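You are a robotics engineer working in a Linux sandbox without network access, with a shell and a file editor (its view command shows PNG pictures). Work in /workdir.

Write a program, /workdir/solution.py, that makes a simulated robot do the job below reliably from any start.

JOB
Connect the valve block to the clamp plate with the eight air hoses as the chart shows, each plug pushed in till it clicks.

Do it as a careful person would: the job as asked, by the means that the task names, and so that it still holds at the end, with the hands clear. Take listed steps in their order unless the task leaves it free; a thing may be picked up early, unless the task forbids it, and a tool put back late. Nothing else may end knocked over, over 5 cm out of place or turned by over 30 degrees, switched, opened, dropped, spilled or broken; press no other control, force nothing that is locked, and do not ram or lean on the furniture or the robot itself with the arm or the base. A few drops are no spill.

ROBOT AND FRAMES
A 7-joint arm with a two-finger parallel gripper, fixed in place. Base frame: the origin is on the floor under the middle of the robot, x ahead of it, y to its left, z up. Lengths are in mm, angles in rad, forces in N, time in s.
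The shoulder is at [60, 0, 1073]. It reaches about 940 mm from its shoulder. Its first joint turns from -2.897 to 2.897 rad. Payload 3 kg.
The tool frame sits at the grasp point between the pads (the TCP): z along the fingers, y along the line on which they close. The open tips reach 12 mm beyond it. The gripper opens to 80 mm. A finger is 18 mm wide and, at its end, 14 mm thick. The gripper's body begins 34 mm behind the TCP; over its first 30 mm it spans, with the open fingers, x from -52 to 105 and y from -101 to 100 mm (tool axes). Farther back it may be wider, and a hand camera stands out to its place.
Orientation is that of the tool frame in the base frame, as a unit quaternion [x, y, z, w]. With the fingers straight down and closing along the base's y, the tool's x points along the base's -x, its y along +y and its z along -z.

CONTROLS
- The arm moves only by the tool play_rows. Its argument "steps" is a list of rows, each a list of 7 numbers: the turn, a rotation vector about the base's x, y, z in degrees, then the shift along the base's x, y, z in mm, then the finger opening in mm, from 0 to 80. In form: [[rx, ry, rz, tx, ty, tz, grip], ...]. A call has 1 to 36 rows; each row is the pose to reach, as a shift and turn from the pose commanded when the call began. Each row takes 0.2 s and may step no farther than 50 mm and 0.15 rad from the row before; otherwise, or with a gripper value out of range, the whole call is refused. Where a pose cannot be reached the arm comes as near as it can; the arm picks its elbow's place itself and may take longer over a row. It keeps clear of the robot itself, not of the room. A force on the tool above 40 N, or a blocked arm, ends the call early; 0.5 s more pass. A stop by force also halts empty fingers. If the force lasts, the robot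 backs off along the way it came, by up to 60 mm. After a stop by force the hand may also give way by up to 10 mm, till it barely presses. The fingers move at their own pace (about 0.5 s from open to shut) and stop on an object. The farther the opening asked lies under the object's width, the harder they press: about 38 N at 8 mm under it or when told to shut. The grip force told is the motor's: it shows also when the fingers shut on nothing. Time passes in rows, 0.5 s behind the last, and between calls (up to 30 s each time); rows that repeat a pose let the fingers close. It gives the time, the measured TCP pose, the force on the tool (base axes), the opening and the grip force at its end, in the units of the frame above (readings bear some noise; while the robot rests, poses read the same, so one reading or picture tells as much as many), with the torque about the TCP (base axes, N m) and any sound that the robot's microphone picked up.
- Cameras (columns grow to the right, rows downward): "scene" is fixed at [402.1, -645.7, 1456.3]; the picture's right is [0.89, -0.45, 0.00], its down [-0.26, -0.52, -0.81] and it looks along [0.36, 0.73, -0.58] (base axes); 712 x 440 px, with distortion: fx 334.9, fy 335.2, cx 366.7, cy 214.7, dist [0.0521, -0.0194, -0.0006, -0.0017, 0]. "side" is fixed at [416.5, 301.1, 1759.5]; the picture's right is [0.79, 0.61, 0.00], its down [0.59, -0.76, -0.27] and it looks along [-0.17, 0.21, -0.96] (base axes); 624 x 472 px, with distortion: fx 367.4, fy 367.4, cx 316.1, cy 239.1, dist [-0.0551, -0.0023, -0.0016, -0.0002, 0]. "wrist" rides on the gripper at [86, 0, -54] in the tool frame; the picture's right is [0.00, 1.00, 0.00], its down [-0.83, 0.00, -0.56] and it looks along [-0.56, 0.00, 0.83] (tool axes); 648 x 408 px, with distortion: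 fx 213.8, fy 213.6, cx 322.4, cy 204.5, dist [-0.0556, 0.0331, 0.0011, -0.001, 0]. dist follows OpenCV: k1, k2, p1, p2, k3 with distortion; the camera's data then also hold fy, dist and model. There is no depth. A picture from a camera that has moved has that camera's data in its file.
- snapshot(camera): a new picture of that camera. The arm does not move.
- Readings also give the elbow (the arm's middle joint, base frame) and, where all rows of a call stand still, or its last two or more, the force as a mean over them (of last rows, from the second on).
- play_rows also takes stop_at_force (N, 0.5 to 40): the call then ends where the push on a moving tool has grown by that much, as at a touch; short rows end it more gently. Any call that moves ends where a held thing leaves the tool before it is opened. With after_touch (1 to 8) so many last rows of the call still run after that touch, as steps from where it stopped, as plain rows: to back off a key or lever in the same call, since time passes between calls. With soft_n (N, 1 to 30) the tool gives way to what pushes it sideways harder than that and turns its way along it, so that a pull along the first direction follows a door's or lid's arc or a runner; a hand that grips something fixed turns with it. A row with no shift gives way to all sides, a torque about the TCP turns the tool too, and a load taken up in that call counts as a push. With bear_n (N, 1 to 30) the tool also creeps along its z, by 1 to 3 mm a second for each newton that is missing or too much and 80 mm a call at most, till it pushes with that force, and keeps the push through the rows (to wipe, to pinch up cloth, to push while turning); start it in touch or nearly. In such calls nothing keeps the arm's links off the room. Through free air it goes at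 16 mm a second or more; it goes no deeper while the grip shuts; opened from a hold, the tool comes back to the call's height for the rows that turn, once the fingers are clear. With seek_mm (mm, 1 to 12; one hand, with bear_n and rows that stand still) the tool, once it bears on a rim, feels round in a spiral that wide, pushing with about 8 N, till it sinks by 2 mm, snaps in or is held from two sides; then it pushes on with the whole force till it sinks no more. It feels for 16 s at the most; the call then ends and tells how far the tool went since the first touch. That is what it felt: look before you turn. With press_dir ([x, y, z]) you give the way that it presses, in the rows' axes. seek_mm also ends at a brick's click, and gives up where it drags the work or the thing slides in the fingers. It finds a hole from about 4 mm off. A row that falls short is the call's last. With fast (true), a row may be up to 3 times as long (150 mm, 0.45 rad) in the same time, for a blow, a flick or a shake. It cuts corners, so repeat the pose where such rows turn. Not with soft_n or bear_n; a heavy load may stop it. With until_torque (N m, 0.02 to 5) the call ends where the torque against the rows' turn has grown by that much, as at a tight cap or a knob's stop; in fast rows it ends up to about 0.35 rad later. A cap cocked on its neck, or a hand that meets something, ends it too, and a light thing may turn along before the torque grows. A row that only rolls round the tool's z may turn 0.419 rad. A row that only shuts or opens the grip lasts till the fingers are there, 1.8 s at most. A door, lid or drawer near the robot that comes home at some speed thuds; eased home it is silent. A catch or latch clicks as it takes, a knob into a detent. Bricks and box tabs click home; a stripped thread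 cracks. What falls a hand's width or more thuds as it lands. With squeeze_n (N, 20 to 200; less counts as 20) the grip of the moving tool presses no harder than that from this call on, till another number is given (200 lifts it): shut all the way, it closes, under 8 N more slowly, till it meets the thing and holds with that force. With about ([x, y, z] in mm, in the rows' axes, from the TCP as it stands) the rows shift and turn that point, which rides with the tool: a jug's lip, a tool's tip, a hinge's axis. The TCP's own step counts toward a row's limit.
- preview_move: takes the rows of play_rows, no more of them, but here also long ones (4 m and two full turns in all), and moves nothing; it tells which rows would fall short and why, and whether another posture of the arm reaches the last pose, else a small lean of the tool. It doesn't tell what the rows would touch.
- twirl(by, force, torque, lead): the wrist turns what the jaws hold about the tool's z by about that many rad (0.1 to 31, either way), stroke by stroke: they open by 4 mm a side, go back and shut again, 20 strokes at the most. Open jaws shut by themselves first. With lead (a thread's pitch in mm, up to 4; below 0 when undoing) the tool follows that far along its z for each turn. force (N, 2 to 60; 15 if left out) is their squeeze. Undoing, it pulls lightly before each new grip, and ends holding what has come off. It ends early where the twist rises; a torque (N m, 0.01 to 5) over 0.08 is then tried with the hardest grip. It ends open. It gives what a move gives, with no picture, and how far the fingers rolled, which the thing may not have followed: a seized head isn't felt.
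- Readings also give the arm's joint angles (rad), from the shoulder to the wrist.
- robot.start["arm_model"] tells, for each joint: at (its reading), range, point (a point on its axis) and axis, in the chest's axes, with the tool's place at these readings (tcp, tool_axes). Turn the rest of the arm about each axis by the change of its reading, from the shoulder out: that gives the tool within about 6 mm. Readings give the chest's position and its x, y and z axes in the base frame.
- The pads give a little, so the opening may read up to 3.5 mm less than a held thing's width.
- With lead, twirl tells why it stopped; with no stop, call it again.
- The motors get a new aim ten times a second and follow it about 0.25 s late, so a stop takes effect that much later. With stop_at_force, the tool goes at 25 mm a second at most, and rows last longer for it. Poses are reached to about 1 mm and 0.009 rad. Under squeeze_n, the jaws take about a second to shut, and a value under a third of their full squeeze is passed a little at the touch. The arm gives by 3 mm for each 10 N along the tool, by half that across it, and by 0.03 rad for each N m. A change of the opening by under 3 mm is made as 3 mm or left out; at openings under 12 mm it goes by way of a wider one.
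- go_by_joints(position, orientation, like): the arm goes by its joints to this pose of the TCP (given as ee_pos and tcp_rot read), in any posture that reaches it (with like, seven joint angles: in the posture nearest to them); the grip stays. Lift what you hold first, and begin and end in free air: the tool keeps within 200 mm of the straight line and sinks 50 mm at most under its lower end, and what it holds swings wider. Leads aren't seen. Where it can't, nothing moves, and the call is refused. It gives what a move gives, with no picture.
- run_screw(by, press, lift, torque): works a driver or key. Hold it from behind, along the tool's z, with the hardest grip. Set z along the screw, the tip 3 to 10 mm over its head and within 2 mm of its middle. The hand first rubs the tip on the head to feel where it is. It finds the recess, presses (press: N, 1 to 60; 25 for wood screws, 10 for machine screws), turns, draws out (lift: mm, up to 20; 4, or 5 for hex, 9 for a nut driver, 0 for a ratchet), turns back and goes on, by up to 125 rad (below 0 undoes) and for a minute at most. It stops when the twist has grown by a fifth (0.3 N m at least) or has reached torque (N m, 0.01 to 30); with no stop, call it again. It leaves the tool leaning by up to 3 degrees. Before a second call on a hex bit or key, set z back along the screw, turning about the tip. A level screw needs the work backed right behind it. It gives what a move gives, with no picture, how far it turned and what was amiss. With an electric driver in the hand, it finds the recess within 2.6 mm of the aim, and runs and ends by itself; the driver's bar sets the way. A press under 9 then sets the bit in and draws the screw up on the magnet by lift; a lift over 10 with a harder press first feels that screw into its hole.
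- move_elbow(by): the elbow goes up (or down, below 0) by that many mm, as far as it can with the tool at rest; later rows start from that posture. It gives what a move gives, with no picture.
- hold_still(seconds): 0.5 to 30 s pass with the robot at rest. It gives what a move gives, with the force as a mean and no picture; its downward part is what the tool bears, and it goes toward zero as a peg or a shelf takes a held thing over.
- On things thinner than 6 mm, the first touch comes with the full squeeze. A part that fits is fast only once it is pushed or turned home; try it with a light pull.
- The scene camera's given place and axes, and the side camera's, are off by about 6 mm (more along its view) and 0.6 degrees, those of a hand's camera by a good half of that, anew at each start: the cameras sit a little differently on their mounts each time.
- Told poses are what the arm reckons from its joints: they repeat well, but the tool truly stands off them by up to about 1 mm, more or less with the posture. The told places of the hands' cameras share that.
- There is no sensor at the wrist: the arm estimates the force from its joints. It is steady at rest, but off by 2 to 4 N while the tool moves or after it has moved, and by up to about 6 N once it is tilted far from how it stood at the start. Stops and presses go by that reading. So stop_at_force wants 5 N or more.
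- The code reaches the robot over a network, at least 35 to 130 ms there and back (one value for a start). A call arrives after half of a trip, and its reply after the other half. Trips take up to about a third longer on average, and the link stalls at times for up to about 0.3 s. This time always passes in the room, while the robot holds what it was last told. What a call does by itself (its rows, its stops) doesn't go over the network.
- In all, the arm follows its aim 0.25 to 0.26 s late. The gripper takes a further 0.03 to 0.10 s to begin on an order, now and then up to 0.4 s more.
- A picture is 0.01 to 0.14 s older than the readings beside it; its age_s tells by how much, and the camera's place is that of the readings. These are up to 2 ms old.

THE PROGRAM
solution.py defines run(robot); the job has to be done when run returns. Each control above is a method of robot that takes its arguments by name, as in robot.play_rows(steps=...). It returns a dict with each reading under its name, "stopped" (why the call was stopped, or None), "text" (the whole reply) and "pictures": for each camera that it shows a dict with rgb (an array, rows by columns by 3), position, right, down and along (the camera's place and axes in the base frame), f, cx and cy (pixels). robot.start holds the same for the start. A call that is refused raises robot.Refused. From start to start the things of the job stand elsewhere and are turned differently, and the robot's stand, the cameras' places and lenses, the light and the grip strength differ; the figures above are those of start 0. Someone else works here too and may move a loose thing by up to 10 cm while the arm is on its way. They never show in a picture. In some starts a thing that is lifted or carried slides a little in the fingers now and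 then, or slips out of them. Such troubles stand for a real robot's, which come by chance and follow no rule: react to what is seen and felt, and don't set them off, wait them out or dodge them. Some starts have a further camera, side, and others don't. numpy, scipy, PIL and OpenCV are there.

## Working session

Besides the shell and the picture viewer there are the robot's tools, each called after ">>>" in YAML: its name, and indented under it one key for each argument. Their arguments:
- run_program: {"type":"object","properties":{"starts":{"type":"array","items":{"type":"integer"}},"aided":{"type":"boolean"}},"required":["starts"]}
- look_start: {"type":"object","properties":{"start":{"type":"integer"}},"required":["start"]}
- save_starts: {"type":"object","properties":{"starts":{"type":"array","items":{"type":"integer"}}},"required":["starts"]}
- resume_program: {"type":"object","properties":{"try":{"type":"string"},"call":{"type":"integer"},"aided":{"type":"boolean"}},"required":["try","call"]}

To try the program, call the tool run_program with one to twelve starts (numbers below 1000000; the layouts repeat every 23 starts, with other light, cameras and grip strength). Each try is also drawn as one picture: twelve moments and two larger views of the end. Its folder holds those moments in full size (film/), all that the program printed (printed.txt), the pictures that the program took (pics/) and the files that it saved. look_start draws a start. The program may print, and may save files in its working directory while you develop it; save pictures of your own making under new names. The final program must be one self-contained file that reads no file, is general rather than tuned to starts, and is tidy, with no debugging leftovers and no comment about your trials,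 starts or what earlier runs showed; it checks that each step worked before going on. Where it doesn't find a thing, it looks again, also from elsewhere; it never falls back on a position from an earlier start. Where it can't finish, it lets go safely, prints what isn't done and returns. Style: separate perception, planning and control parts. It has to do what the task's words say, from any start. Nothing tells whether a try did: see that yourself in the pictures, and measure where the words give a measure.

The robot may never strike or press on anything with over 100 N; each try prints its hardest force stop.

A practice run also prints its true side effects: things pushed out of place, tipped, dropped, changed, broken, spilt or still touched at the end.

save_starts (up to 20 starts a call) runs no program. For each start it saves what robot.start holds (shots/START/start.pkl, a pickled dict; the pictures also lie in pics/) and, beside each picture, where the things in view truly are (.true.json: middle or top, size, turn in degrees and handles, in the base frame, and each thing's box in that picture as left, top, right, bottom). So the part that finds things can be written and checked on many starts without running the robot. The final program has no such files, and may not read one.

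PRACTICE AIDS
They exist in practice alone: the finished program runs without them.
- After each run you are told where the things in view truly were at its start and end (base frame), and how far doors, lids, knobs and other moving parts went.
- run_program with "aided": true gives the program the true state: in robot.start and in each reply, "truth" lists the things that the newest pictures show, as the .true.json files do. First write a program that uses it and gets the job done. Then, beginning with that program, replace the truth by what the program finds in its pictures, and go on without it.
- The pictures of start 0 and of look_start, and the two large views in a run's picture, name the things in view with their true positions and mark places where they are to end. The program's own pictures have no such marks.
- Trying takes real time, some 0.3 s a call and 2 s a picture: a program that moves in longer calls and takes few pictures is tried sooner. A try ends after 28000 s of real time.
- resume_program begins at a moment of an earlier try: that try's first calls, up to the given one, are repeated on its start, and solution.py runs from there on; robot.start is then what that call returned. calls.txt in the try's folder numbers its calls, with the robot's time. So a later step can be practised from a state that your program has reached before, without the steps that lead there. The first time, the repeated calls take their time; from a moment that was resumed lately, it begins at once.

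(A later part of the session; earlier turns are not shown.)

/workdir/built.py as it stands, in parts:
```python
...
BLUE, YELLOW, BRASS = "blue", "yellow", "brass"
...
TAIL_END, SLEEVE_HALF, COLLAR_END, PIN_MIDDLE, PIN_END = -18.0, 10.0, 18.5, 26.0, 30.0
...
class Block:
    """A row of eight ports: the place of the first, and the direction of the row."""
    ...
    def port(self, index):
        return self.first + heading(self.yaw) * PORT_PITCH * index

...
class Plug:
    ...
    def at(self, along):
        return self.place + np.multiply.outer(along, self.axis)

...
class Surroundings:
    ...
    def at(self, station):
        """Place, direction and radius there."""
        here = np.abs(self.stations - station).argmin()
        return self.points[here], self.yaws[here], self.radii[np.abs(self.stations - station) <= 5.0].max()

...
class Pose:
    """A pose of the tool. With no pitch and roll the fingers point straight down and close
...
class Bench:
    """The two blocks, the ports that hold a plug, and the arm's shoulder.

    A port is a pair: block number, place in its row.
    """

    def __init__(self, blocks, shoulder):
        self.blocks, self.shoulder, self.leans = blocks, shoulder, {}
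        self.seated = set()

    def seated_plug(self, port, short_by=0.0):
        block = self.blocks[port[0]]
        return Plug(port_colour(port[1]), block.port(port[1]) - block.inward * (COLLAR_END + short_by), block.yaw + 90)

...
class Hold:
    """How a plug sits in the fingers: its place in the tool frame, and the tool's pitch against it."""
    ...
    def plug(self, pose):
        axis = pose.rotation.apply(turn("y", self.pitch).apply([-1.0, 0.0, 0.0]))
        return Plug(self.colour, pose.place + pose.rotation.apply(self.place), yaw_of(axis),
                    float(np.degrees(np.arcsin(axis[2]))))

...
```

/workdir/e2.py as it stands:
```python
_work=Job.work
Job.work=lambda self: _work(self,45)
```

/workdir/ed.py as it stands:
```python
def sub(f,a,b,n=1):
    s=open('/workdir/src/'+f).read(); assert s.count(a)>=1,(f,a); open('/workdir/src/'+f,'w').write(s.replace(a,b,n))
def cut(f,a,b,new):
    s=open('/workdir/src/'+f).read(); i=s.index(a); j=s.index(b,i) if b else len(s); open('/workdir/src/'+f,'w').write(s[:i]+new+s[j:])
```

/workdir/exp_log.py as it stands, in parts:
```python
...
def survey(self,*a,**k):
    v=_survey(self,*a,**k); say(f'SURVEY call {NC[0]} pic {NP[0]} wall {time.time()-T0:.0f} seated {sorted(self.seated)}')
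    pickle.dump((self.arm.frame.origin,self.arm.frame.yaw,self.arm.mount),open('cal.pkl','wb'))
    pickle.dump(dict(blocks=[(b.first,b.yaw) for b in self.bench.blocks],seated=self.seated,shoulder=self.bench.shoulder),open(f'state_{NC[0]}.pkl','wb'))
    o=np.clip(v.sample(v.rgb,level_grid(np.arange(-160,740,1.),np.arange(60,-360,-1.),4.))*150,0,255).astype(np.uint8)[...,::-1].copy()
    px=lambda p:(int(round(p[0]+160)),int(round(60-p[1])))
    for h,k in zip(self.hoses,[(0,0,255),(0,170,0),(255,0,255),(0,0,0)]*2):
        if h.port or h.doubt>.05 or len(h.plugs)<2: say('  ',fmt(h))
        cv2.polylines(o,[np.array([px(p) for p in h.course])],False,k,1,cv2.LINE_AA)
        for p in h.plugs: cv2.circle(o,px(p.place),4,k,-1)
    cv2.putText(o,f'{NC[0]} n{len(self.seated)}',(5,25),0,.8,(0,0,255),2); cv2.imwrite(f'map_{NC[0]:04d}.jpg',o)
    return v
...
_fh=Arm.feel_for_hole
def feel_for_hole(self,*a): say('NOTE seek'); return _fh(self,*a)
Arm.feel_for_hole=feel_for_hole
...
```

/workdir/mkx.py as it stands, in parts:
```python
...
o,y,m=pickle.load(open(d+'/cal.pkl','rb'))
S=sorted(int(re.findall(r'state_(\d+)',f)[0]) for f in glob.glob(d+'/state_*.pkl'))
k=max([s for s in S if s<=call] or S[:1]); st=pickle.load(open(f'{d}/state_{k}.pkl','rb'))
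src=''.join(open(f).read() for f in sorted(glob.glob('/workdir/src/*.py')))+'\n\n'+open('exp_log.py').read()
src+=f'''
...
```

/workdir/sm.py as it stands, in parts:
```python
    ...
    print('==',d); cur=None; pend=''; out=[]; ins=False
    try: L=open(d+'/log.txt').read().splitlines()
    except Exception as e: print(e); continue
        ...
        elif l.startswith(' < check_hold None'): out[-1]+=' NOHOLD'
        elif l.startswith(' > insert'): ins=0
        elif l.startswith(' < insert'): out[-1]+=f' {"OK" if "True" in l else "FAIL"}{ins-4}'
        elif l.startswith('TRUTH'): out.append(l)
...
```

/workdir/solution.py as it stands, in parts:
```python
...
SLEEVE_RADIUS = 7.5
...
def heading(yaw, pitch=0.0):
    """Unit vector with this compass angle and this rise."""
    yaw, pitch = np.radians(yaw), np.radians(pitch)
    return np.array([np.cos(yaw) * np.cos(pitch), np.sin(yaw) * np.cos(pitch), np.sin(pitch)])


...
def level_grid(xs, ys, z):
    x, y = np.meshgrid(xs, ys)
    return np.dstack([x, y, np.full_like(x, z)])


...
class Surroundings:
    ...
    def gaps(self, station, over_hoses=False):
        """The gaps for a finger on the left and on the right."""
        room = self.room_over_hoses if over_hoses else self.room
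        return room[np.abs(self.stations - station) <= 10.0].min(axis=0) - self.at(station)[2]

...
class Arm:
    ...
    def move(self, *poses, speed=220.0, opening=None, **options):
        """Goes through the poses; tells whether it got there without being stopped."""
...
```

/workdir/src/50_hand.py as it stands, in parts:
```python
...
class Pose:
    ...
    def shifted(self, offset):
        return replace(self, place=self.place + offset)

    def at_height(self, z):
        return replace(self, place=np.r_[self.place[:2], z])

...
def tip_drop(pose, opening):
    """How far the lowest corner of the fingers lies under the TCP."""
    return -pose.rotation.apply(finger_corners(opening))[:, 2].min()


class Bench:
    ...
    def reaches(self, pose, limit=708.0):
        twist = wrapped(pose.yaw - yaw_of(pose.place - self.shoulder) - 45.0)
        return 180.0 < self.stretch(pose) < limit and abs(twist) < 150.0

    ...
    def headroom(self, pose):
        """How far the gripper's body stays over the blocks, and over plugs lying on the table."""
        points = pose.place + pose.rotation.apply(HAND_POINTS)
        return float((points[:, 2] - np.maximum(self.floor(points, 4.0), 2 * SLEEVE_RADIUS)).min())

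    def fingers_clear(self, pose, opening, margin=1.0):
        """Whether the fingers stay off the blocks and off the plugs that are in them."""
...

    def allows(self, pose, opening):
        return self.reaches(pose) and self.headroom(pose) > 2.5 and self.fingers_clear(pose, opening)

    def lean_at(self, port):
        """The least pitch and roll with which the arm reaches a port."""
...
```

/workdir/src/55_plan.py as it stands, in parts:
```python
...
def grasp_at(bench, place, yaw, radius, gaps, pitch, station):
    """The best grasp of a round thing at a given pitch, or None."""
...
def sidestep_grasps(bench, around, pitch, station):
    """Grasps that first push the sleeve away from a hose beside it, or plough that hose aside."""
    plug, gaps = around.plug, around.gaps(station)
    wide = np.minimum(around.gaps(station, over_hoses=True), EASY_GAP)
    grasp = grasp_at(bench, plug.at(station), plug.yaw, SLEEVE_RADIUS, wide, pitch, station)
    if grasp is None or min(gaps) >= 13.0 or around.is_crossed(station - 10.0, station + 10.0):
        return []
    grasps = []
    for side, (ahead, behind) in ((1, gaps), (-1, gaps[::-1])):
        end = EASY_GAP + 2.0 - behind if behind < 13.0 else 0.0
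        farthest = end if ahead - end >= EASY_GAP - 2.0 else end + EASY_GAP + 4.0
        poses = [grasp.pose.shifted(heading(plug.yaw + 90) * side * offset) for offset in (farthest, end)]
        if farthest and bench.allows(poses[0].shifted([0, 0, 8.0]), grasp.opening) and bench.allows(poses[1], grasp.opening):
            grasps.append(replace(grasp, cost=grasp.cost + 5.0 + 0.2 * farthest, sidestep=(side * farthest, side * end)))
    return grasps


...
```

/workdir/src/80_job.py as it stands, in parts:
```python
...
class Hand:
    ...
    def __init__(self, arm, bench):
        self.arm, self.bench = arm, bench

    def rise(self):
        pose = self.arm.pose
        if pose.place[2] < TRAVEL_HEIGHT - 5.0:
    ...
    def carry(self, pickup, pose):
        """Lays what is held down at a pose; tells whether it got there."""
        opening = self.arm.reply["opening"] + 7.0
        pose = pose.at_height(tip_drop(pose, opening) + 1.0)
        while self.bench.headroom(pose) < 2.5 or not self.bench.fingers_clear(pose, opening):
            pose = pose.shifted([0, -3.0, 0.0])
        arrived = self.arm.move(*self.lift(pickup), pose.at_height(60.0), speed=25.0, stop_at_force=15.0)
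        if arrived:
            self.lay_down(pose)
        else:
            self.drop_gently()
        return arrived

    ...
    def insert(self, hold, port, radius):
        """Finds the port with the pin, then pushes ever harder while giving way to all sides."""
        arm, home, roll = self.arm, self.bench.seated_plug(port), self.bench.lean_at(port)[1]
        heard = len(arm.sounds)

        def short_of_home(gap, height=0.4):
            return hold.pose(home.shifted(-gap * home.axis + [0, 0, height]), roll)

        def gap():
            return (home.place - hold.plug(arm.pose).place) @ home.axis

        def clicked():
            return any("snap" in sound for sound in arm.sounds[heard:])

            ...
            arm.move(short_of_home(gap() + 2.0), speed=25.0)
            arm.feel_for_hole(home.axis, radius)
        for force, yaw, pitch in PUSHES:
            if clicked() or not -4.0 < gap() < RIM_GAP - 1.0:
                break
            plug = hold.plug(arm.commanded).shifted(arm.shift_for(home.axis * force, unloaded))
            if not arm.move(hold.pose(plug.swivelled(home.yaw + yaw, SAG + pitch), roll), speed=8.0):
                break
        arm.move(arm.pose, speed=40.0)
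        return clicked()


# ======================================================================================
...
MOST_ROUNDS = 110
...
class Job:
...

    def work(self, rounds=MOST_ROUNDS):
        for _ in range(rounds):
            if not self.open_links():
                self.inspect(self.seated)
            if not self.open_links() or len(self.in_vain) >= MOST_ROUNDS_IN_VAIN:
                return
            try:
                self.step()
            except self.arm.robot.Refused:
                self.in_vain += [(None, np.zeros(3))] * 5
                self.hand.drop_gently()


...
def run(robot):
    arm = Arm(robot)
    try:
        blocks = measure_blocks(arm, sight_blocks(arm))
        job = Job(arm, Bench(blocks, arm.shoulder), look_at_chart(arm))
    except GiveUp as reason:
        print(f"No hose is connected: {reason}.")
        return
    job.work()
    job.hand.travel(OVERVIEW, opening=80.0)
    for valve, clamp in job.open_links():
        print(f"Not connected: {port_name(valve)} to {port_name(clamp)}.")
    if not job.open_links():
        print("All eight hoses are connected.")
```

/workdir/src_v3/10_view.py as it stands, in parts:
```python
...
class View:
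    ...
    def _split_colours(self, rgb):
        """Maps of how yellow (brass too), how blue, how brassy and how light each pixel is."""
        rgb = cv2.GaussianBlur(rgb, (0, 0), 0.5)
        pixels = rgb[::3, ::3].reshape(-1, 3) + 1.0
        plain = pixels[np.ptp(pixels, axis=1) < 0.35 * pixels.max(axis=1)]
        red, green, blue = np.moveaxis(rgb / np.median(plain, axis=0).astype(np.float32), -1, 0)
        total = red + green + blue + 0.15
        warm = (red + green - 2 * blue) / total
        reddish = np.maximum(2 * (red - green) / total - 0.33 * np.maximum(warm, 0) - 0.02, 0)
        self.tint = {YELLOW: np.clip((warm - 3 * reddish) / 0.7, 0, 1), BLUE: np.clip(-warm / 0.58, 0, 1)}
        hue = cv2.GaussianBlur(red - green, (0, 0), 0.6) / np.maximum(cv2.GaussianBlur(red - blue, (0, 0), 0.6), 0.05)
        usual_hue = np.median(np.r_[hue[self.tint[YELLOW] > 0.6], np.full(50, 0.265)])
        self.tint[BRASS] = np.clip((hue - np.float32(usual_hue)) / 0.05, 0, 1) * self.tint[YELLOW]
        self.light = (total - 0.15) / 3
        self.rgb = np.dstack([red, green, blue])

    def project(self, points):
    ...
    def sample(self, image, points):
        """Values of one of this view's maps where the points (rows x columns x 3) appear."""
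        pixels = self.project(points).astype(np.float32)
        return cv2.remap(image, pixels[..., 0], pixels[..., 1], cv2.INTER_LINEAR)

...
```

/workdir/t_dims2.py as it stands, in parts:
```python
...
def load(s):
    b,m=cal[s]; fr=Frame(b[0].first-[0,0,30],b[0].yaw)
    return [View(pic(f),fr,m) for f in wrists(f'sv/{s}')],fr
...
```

```bash
cd /workdir && cat > t_off.py <<'E'
import re,sys,glob,pickle,numpy as np
src=''.join(open(f).read() for f in sorted(glob.glob('/workdir/src/*.py'))); exec(src)
np.set_printoptions(suppress=True,precision=1,linewidth=200)
def nums(s): return np.array([float(x) for x in re.findall(r'-?\d+\.?\d*',s)])
for d in sys.argv[1:]:
    st=pickle.load(open(sorted(glob.glob(d+'/state_*.pkl'))[0],'rb'))
    bench=Bench([Block(*b) for b in st['blocks']],st['shoulder'])
    L=open(d+'/log.txt').read().splitlines(); out=[]
    for l in L:
        if '> insert' in l:
            n=nums(l); hold=Hold(BLUE,n[:3],n[3]); port=(int(n[4]),int(n[5])); seek=None; sk=False; poses=[]
        elif l.startswith('NOTE seek'): sk=True
        elif l.startswith('    #') and 'pic' not in l[:16]:
            n=nums(l[l.index('(['):l.index(') F')]); last=Pose(n[:3],*n[3:6])
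            if 'seek_mm' in l: seek=last
        elif '< insert' in l:
            home=bench.seated_plug(port); e=hold.plug(last).at(PIN_MIDDLE)-home.at(PIN_MIDDLE)
            out.append(f"{port[0]}{port[1]}{'s' if sk else ' '}{'' if 'True' in l else 'X'}[{e[0]:4.1f} {e[1]:4.1f} {e[2]:4.1f}]")
    print(d[-2:],' '.join(sorted(out)))
E
python3 t_off.py runs/022_*
```

```text
50 00s[-0.9  0.1  2.1] 01s[-0.9  0.0  0.9] 02s[-1.0  1.7  2.9] 03s[-0.9 -1.1 -0.9] 04 [-0.6  6.0 -0.9] 05 [-0.8  2.8 -0.1] 06s[-0.8  0.8 -0.1] 07 [-0.7 -0.1 -1.0] 10s[-0.6  1.5 -0.2] 11 [-0.2  1.0 -0.7] 12s[-0.3  1.4 -0.7] 13s[-0.5  0.9 -0.8] 14s[-0.3  1.4  0.0] 15s[-0.6  1.0  0.5] 16s[-0.5  1.8 -0.2] 17s[-0.6  0.4  0.0]
54 00s[ 0.4  0.5  0.7] 01s[ 0.6  1.4  2.2] 02s[ 0.7  0.2  0.9] 03s[ 0.8  0.4  1.2] 04s[ 0.8  1.3 -0.5] 05s[ 0.5  8.6 -0.6] 06s[ 0.8  0.9  1.8] 07s[ 0.4  0.4  1.3] 10s[ 0.5 -0.1 -0.5] 11s[ 0.8 -0.3 -1.0] 12s[ 0.6  1.6  0.3] 13s[ 0.6  0.8 -0.4] 14s[ 0.7  0.3 -1.9] 15s[ 0.8  0.3 -0.1] 16s[ 0.4  0.6 -1.3] 17s[ 0.6  0.2 -0.2]
55 00s[ 0.1  1.6  1.7] 01 [ 0.4  1.3 -0.1] 02s[ 0.1  1.3 -1.2] 03s[ 0.1  1.6 -1.9] 04s[ 0.2  4.1 -1.1] 05 [ 0.1  4.2 -0.7] 06s[ 0.5  1.4  1.6] 07 [ 0.3  3.5 -1.1] 10s[ 0.6  0.5 -0.8] 11s[ 0.5  0.3 -0.5] 12s[ 0.5  1.3 -1.7] 13s[ 0.3  1.7 -0.4] 14s[ 0.5  1.7 -1.1] 15s[ 0.7  0.4 -0.6] 16s[ 0.7  2.3  0.7] 17s[ 0.5  1.0 -0.5]
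57 00s[ 1.8  2.0 -1.1] 01s[ 1.8  0.6 -0.7] 02s[ 1.8  3.7 -1.2] 03s[ 2.0  3.3  0.2] 04s[ 1.9  5.1 -0.0] 05sX[ 0.1 -9.7  0.8] 05sX[ 8.4 -9.0 -4.5] 05s[ 1.9  0.3 -0.1] 06s[ 1.9  1.3 -0.6] 07s[ 1.7  0.7 -0.1] 10s[ 1.8  0.7 -0.4] 11s[ 1.8 -0.6  0.4] 12s[ 1.9 -0.7  0.3] 13s[ 1.8  2.8 -1.0] 14s[ 1.8 -0.6 -0.4] 15s[ 1.6 -0.4 -1.8] 16s[ 1.9 -0.5 -0.4] 17s[ 2.0 -0.7 -0.2]
59 00s[-0.6 -1.2 -0.5] 01s[-0.7 -1.9 -0.8] 02s[-0.8 -1.5  0.1] 03s[-0.9 -1.0 -0.9] 04s[-0.8  2.2 -0.1] 05sX[-1.1 -11.8 -0.5] 05s[-0.9  0.9  0.1] 06s[-1.0 -1.3 -0.2] 07s[-0.8 -1.2 -0.8] 10s[-0.8  1.5 -0.8] 11s[-0.8  0.9  0.2] 12s[-0.9 -0.2 -0.1] 13s[-0.4  1.3  0.1] 14s[-0.9  1.2 -0.4] 15s[-0.6  0.9  0.1] 16s[-0.8  0.3  0.4] 17 [-0.9  0.6 -0.5]
60 00s[-0.2  2.1  1.2] 01s[-0.1  5.0 -0.3] 02 [-0.3  1.7 -0.1] 03 [-0.3  1.3  0.1] 04s[-0.2  1.3 -0.4] 05 [-0.1  3.8 -0.4] 06 [-0.3  1.7  0.3] 07s[-0.2  2.1  2.6] 10s[-0.3  2.6  0.4] 11 [-0.3  2.1 -0.1] 12s[-0.2  3.4 -0.4] 13 [-0.3  2.1 -0.4] 14s[-0.4  2.2 -0.4] 15s[ 0.0  2.8  0.4] 16sX[ 1.6 -9.0  1.5] 16s[-0.3  2.6  1.6] 17s[-0.2  2.5 -0.7]
61 00s[-0.6 -1.0  0.6] 01s[-0.5 -1.6  0.3] 02s[-0.6  0.1  0.3] 03s[-0.5 -0.2  1.4] 04s[-0.4  0.0 -1.4] 05s[-0.6 -0.2  0.3] 06s[-0.3 -0.7  0.1] 07s[-0.4 -0.3 -0.7] 10s[-0.3  5.3 -1.6] 11s[-0.2 -0.5  0.6] 12s[-0.4 -0.2  0.7] 13s[-0.6  1.5 -0.7] 14s[-0.5 -0.1 -0.6] 15s[-0.5 -0.0 -0.2] 16s[-0.3 -0.2 -0.2] 17s[-0.6 -1.8  0.4]
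68 00s[ 0.6  1.6 -0.0] 01s[ 0.8  1.1 -1.3] 02s[ 0.7  2.1  1.1] 03s[ 0.8  1.8  2.2] 04s[ 1.0  2.4  0.1] 05s[ 0.9  1.5 -0.3] 06s[ 1.1  0.8  0.1] 07s[ 0.7  0.4 -0.3] 10s[ 0.9 -1.0  0.9] 11s[ 0.8  0.4  0.5] 12s[ 0.9 -0.6 -0.2] 13s[ 0.6 -1.4 -0.2] 14s[ 0.7 -1.9 -0.2] 15s[ 0.8 -1.5 -0.1] 16 [ 1.3  1.4  0.4] 17s[ 0.9 -1.4  0.6]
72 00s[-1.3 -0.0 -0.4] 01s[-1.1  1.0 -0.4] 02s[-1.2 -1.3  0.2] 03s[-1.5 -0.7 -0.4] 04s[-1.2 -0.5  0.4] 05s[-1.2 -0.5 -0.3] 06s[-1.3 -0.3  0.6] 07s[-1.3 -0.3  0.3] 10 [-1.0  2.1 -0.1] 11s[-1.0  1.4 -0.2] 12s[-0.8  6.4 -1.1] 13s[-0.8  2.0  0.2] 14s[-1.0  3.8  0.4] 15s[-0.9  2.0  0.1] 16s[-1.1  2.3 -0.3] 17s[-0.9  5.1 -0.9]
74 00s[ 0.6  1.8 -0.7] 01 [ 0.5  1.5 -0.2] 02s[ 0.4  1.3  1.9] 03s[ 0.3  1.1 -0.3] 04s[ 0.6  2.1 -0.1] 05s[ 0.4  1.8 -0.0] 06 [ 0.7  2.3  0.3] 07 [ 0.3  1.9 -0.0] 10s[ 0.6  1.7 -0.3] 11 [ 0.2  2.9  0.1] 12s[ 0.4  1.5  0.1] 13s[ 0.7  1.8 -0.2] 14s[ 0.6  1.6  0.2] 15s[ 0.9  1.6  0.5] 16s[ 0.7  1.3 -0.2] 17s[ 0.8  1.2  0.4]
```

```bash
cd /workdir && cp -r src src_v4 && cat > e_a.py <<'E'
from ed import *
# learn the sideways aim error
sub('80_job.py','''        self.arm, self.bench = arm, bench

    def rise''','''        self.arm, self.bench = arm, bench
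        self.misses = []           # how far along the row each plug that clicked was from its port as seen

    def rise''')
sub('80_job.py','''        arm, home, roll = self.arm, self.bench.seated_plug(port), self.bench.lean_at(port)[1]
        heard = len(arm.sounds)
''','''        arm, seen, roll = self.arm, self.bench.seated_plug(port), self.bench.lean_at(port)[1]
        home = seen.shifted([np.median(self.misses or [0.0]), 0.0, 0.0])
        heard = len(arm.sounds)
''')
sub('80_job.py','''        arm.move(arm.pose, speed=40.0)
        return clicked()''','''        arm.move(arm.pose, speed=40.0)
        if clicked():
            self.misses.append((hold.plug(arm.pose).at(PIN_MIDDLE) - seen.at(PIN_MIDDLE))[0])
        return clicked()''')
# bounded search for a place to lay a plug down
sub('80_job.py','''        pose = pose.at_height(tip_drop(pose, opening) + 1.0)
        while self.bench.headroom(pose) < 2.5 or not self.bench.fingers_clear(pose, opening):
            pose = pose.shifted([0, -3.0, 0.0])
''','''        pose = replace(pose, pitch=min(pose.pitch, 18.0))
        pose = pose.at_height(tip_drop(pose, opening) + 1.0)
        nearer = (pose.shifted([0, -back, 0]) for back in np.arange(0.0, 150.0, 3.0))
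        pose = next((place for place in nearer if self.bench.is_free(place, opening)), pose)
''')
sub('50_hand.py','''    def allows(self, pose, opening):
        return self.reaches(pose) and self.headroom(pose) > 2.5 and self.fingers_clear(pose, opening)
''','''    def is_free(self, pose, opening):
        return self.headroom(pose) > 2.5 and self.fingers_clear(pose, opening)

    def allows(self, pose, opening):
        return self.reaches(pose) and self.is_free(pose, opening)
''')
sub('80_job.py','''    def work(self, rounds=MOST_ROUNDS):
        for _ in range(rounds):''','''    def work(self):
        """Goes on till a last close look shows all plugs home, or till nothing helps any more."""
        for _ in range(MOST_ROUNDS):''')
sub('80_job.py','except GiveUp as reason:','except (GiveUp, robot.Refused) as reason:')
E
python3 e_a.py && echo 'MOST_ROUNDS=50' > e2.py && cat > mk.py <<'E'
import glob,sys
parts=[open(f).read().strip('\n') for f in sorted(glob.glob('/workdir/src/*.py'))]
src=parts[0]
for p in parts[1:]: src+=('\n\n' if src.endswith('=====') else '\n\n\n')+p
src+='\n'
for f in sys.argv[1:]: src+='\n\n'+open(f).read()
open('/workdir/solution.py','w').write(src); compile(src,'s','exec'); print(len(src.splitlines()),'lines')
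E
python3 mk.py; awk 'length>120{print FILENAME":"FNR": "$0}' src/*.py; python3 -m pyflakes solution.py; python3 - <<'E'
import re,ast
s=open('/workdir/solution.py').read(); t=ast.parse(s)
names=set()
for n in ast.walk(t):
    if isinstance(n,(ast.FunctionDef,ast.ClassDef)): names.add(n.name)
    if isinstance(n,(ast.Import,ast.ImportFrom)): names|={a.asname or a.name for a in n.names}
    if isinstance(n,ast.Name) and isinstance(n.ctx,ast.Store): names.add(n.id)
    if isinstance(n,ast.Attribute) and isinstance(n.ctx,ast.Store): names.add(n.attr)
print([n for n in names if len(re.findall(r'\b'+n+r'\b',s))<2]); print(re.findall(r'.*\.rgb.*',s))
E
```

```text
1802 lines
src/55_plan.py:82:         if farthest and bench.allows(poses[0].shifted([0, 0, 8.0]), grasp.opening) and bench.allows(poses[1], grasp.opening):
src/55_plan.py:83:             grasps.append(replace(grasp, cost=grasp.cost + 5.0 + 0.2 * farthest, sidestep=(side * farthest, side * end)))
src/55_plan.py:93:         grasps.append(grasp_at(bench, plug.at(station), plug.yaw, SLEEVE_RADIUS, around.gaps(station), pitch + more, station))
src/55_plan.py:116:     stretches = [(0.0, 8.0, 16.0, -8.0)] + [start - np.arange(0.0, 36.0, 6.0) for start in (-26.0, -62.0, -98.0, -134.0)]
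src/80_job.py:92:         if not self.arm.move(pose.shifted(upward * 55.0), pose.shifted(upward * 26.0), speed=130.0, opening=grasp.opening):
['__post_init__', 'run']
['        self.rgb = np.dstack([red, green, blue])']
python3.13: No module named pyflakes
```

```bash
cd /workdir && cat > e_b.py <<'E'
from ed import *
sub('10_view.py',"        self.rgb = np.dstack([red, green, blue])\n","")
sub('55_plan.py','''        poses = [grasp.pose.shifted(heading(plug.yaw + 90) * side * offset) for offset in (farthest, end)]
        if farthest and bench.allows(poses[0].shifted([0, 0, 8.0]), grasp.opening) and bench.allows(poses[1], grasp.opening):
            grasps.append(replace(grasp, cost=grasp.cost + 5.0 + 0.2 * farthest, sidestep=(side * farthest, side * end)))
''','''        way = heading(plug.yaw + 90) * side
        poses = [grasp.pose.shifted(way * farthest + [0, 0, 8.0]), grasp.pose.shifted(way * end)]
        if farthest and all(bench.allows(pose, grasp.opening) for pose in poses):
            cost = grasp.cost + 5.0 + 0.2 * farthest
            grasps.append(replace(grasp, cost=cost, sidestep=(side * farthest, side * end)))
''')
sub('55_plan.py','''        grasps.append(grasp_at(bench, plug.at(station), plug.yaw, SLEEVE_RADIUS, around.gaps(station), pitch + more, station))
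''','''        gaps = around.gaps(station)
        grasps.append(grasp_at(bench, plug.at(station), plug.yaw, SLEEVE_RADIUS, gaps, pitch + more, station))
''')
sub('55_plan.py','''    stretches = [(0.0, 8.0, 16.0, -8.0)] + [start - np.arange(0.0, 36.0, 6.0) for start in (-26.0, -62.0, -98.0, -134.0)]
''','''    stretches = [(0.0, 8.0, 16.0, -8.0), *np.arange(-26.0, -170.0, -6.0).reshape(4, 6)]
''')
sub('80_job.py','''        if not self.arm.move(pose.shifted(upward * 55.0), pose.shifted(upward * 26.0), speed=130.0, opening=grasp.opening):
''','''        approach = [pose.shifted(upward * 55.0), pose.shifted(upward * 26.0)]
        if not self.arm.move(*approach, speed=130.0, opening=grasp.opening):
''')
s=open('exp_log.py').read()
s=s.replace("v.sample(v.rgb,level_grid(np.arange(-160,740,1.),np.arange(60,-360,-1.),4.))*150","v.sample(np.asarray(v.picture['rgb'],np.float32)[...,:3],level_grid(np.arange(-160,740,1.),np.arange(60,-360,-1.),4.))")
open('exp_log.py','w').write(s)
E
python3 e_b.py && python3 mk.py && awk 'length>120' solution.py | wc -l; python3 -c "
import numpy as np; print(np.arange(-26.0, -170.0, -6.0).reshape(4, 6))"; grep -n -B3 -A3 '^# Perception: the two\|^# Perception: pictures' solution.py; grep -n 'print\|open(' solution.py
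```

```text
1805 lines
0
[[ -26.  -32.  -38.  -44.  -50.  -56.]
 [ -62.  -68.  -74.  -80.  -86.  -92.]
 [ -98. -104. -110. -116. -122. -128.]
 [-134. -140. -146. -152. -158. -164.]]
78-
79-
80-# ======================================================================================
81:# Perception: pictures
82-# ======================================================================================
83-
84-class View:
--
153-
154-
155-# ======================================================================================
156:# Perception: the two blocks
157-# ======================================================================================
158-
159-def port_colour(index):
1798:        print(f"No hose is connected: {reason}.")
1803:        print(f"Not connected: {port_name(valve)} to {port_name(clamp)}.")
1805:        print("All eight hoses are connected.")
```

```bash
cd /workdir && cp solution.py final_candidate.py && python3 mk.py exp_log.py e2.py
```

```text
1913 lines
```

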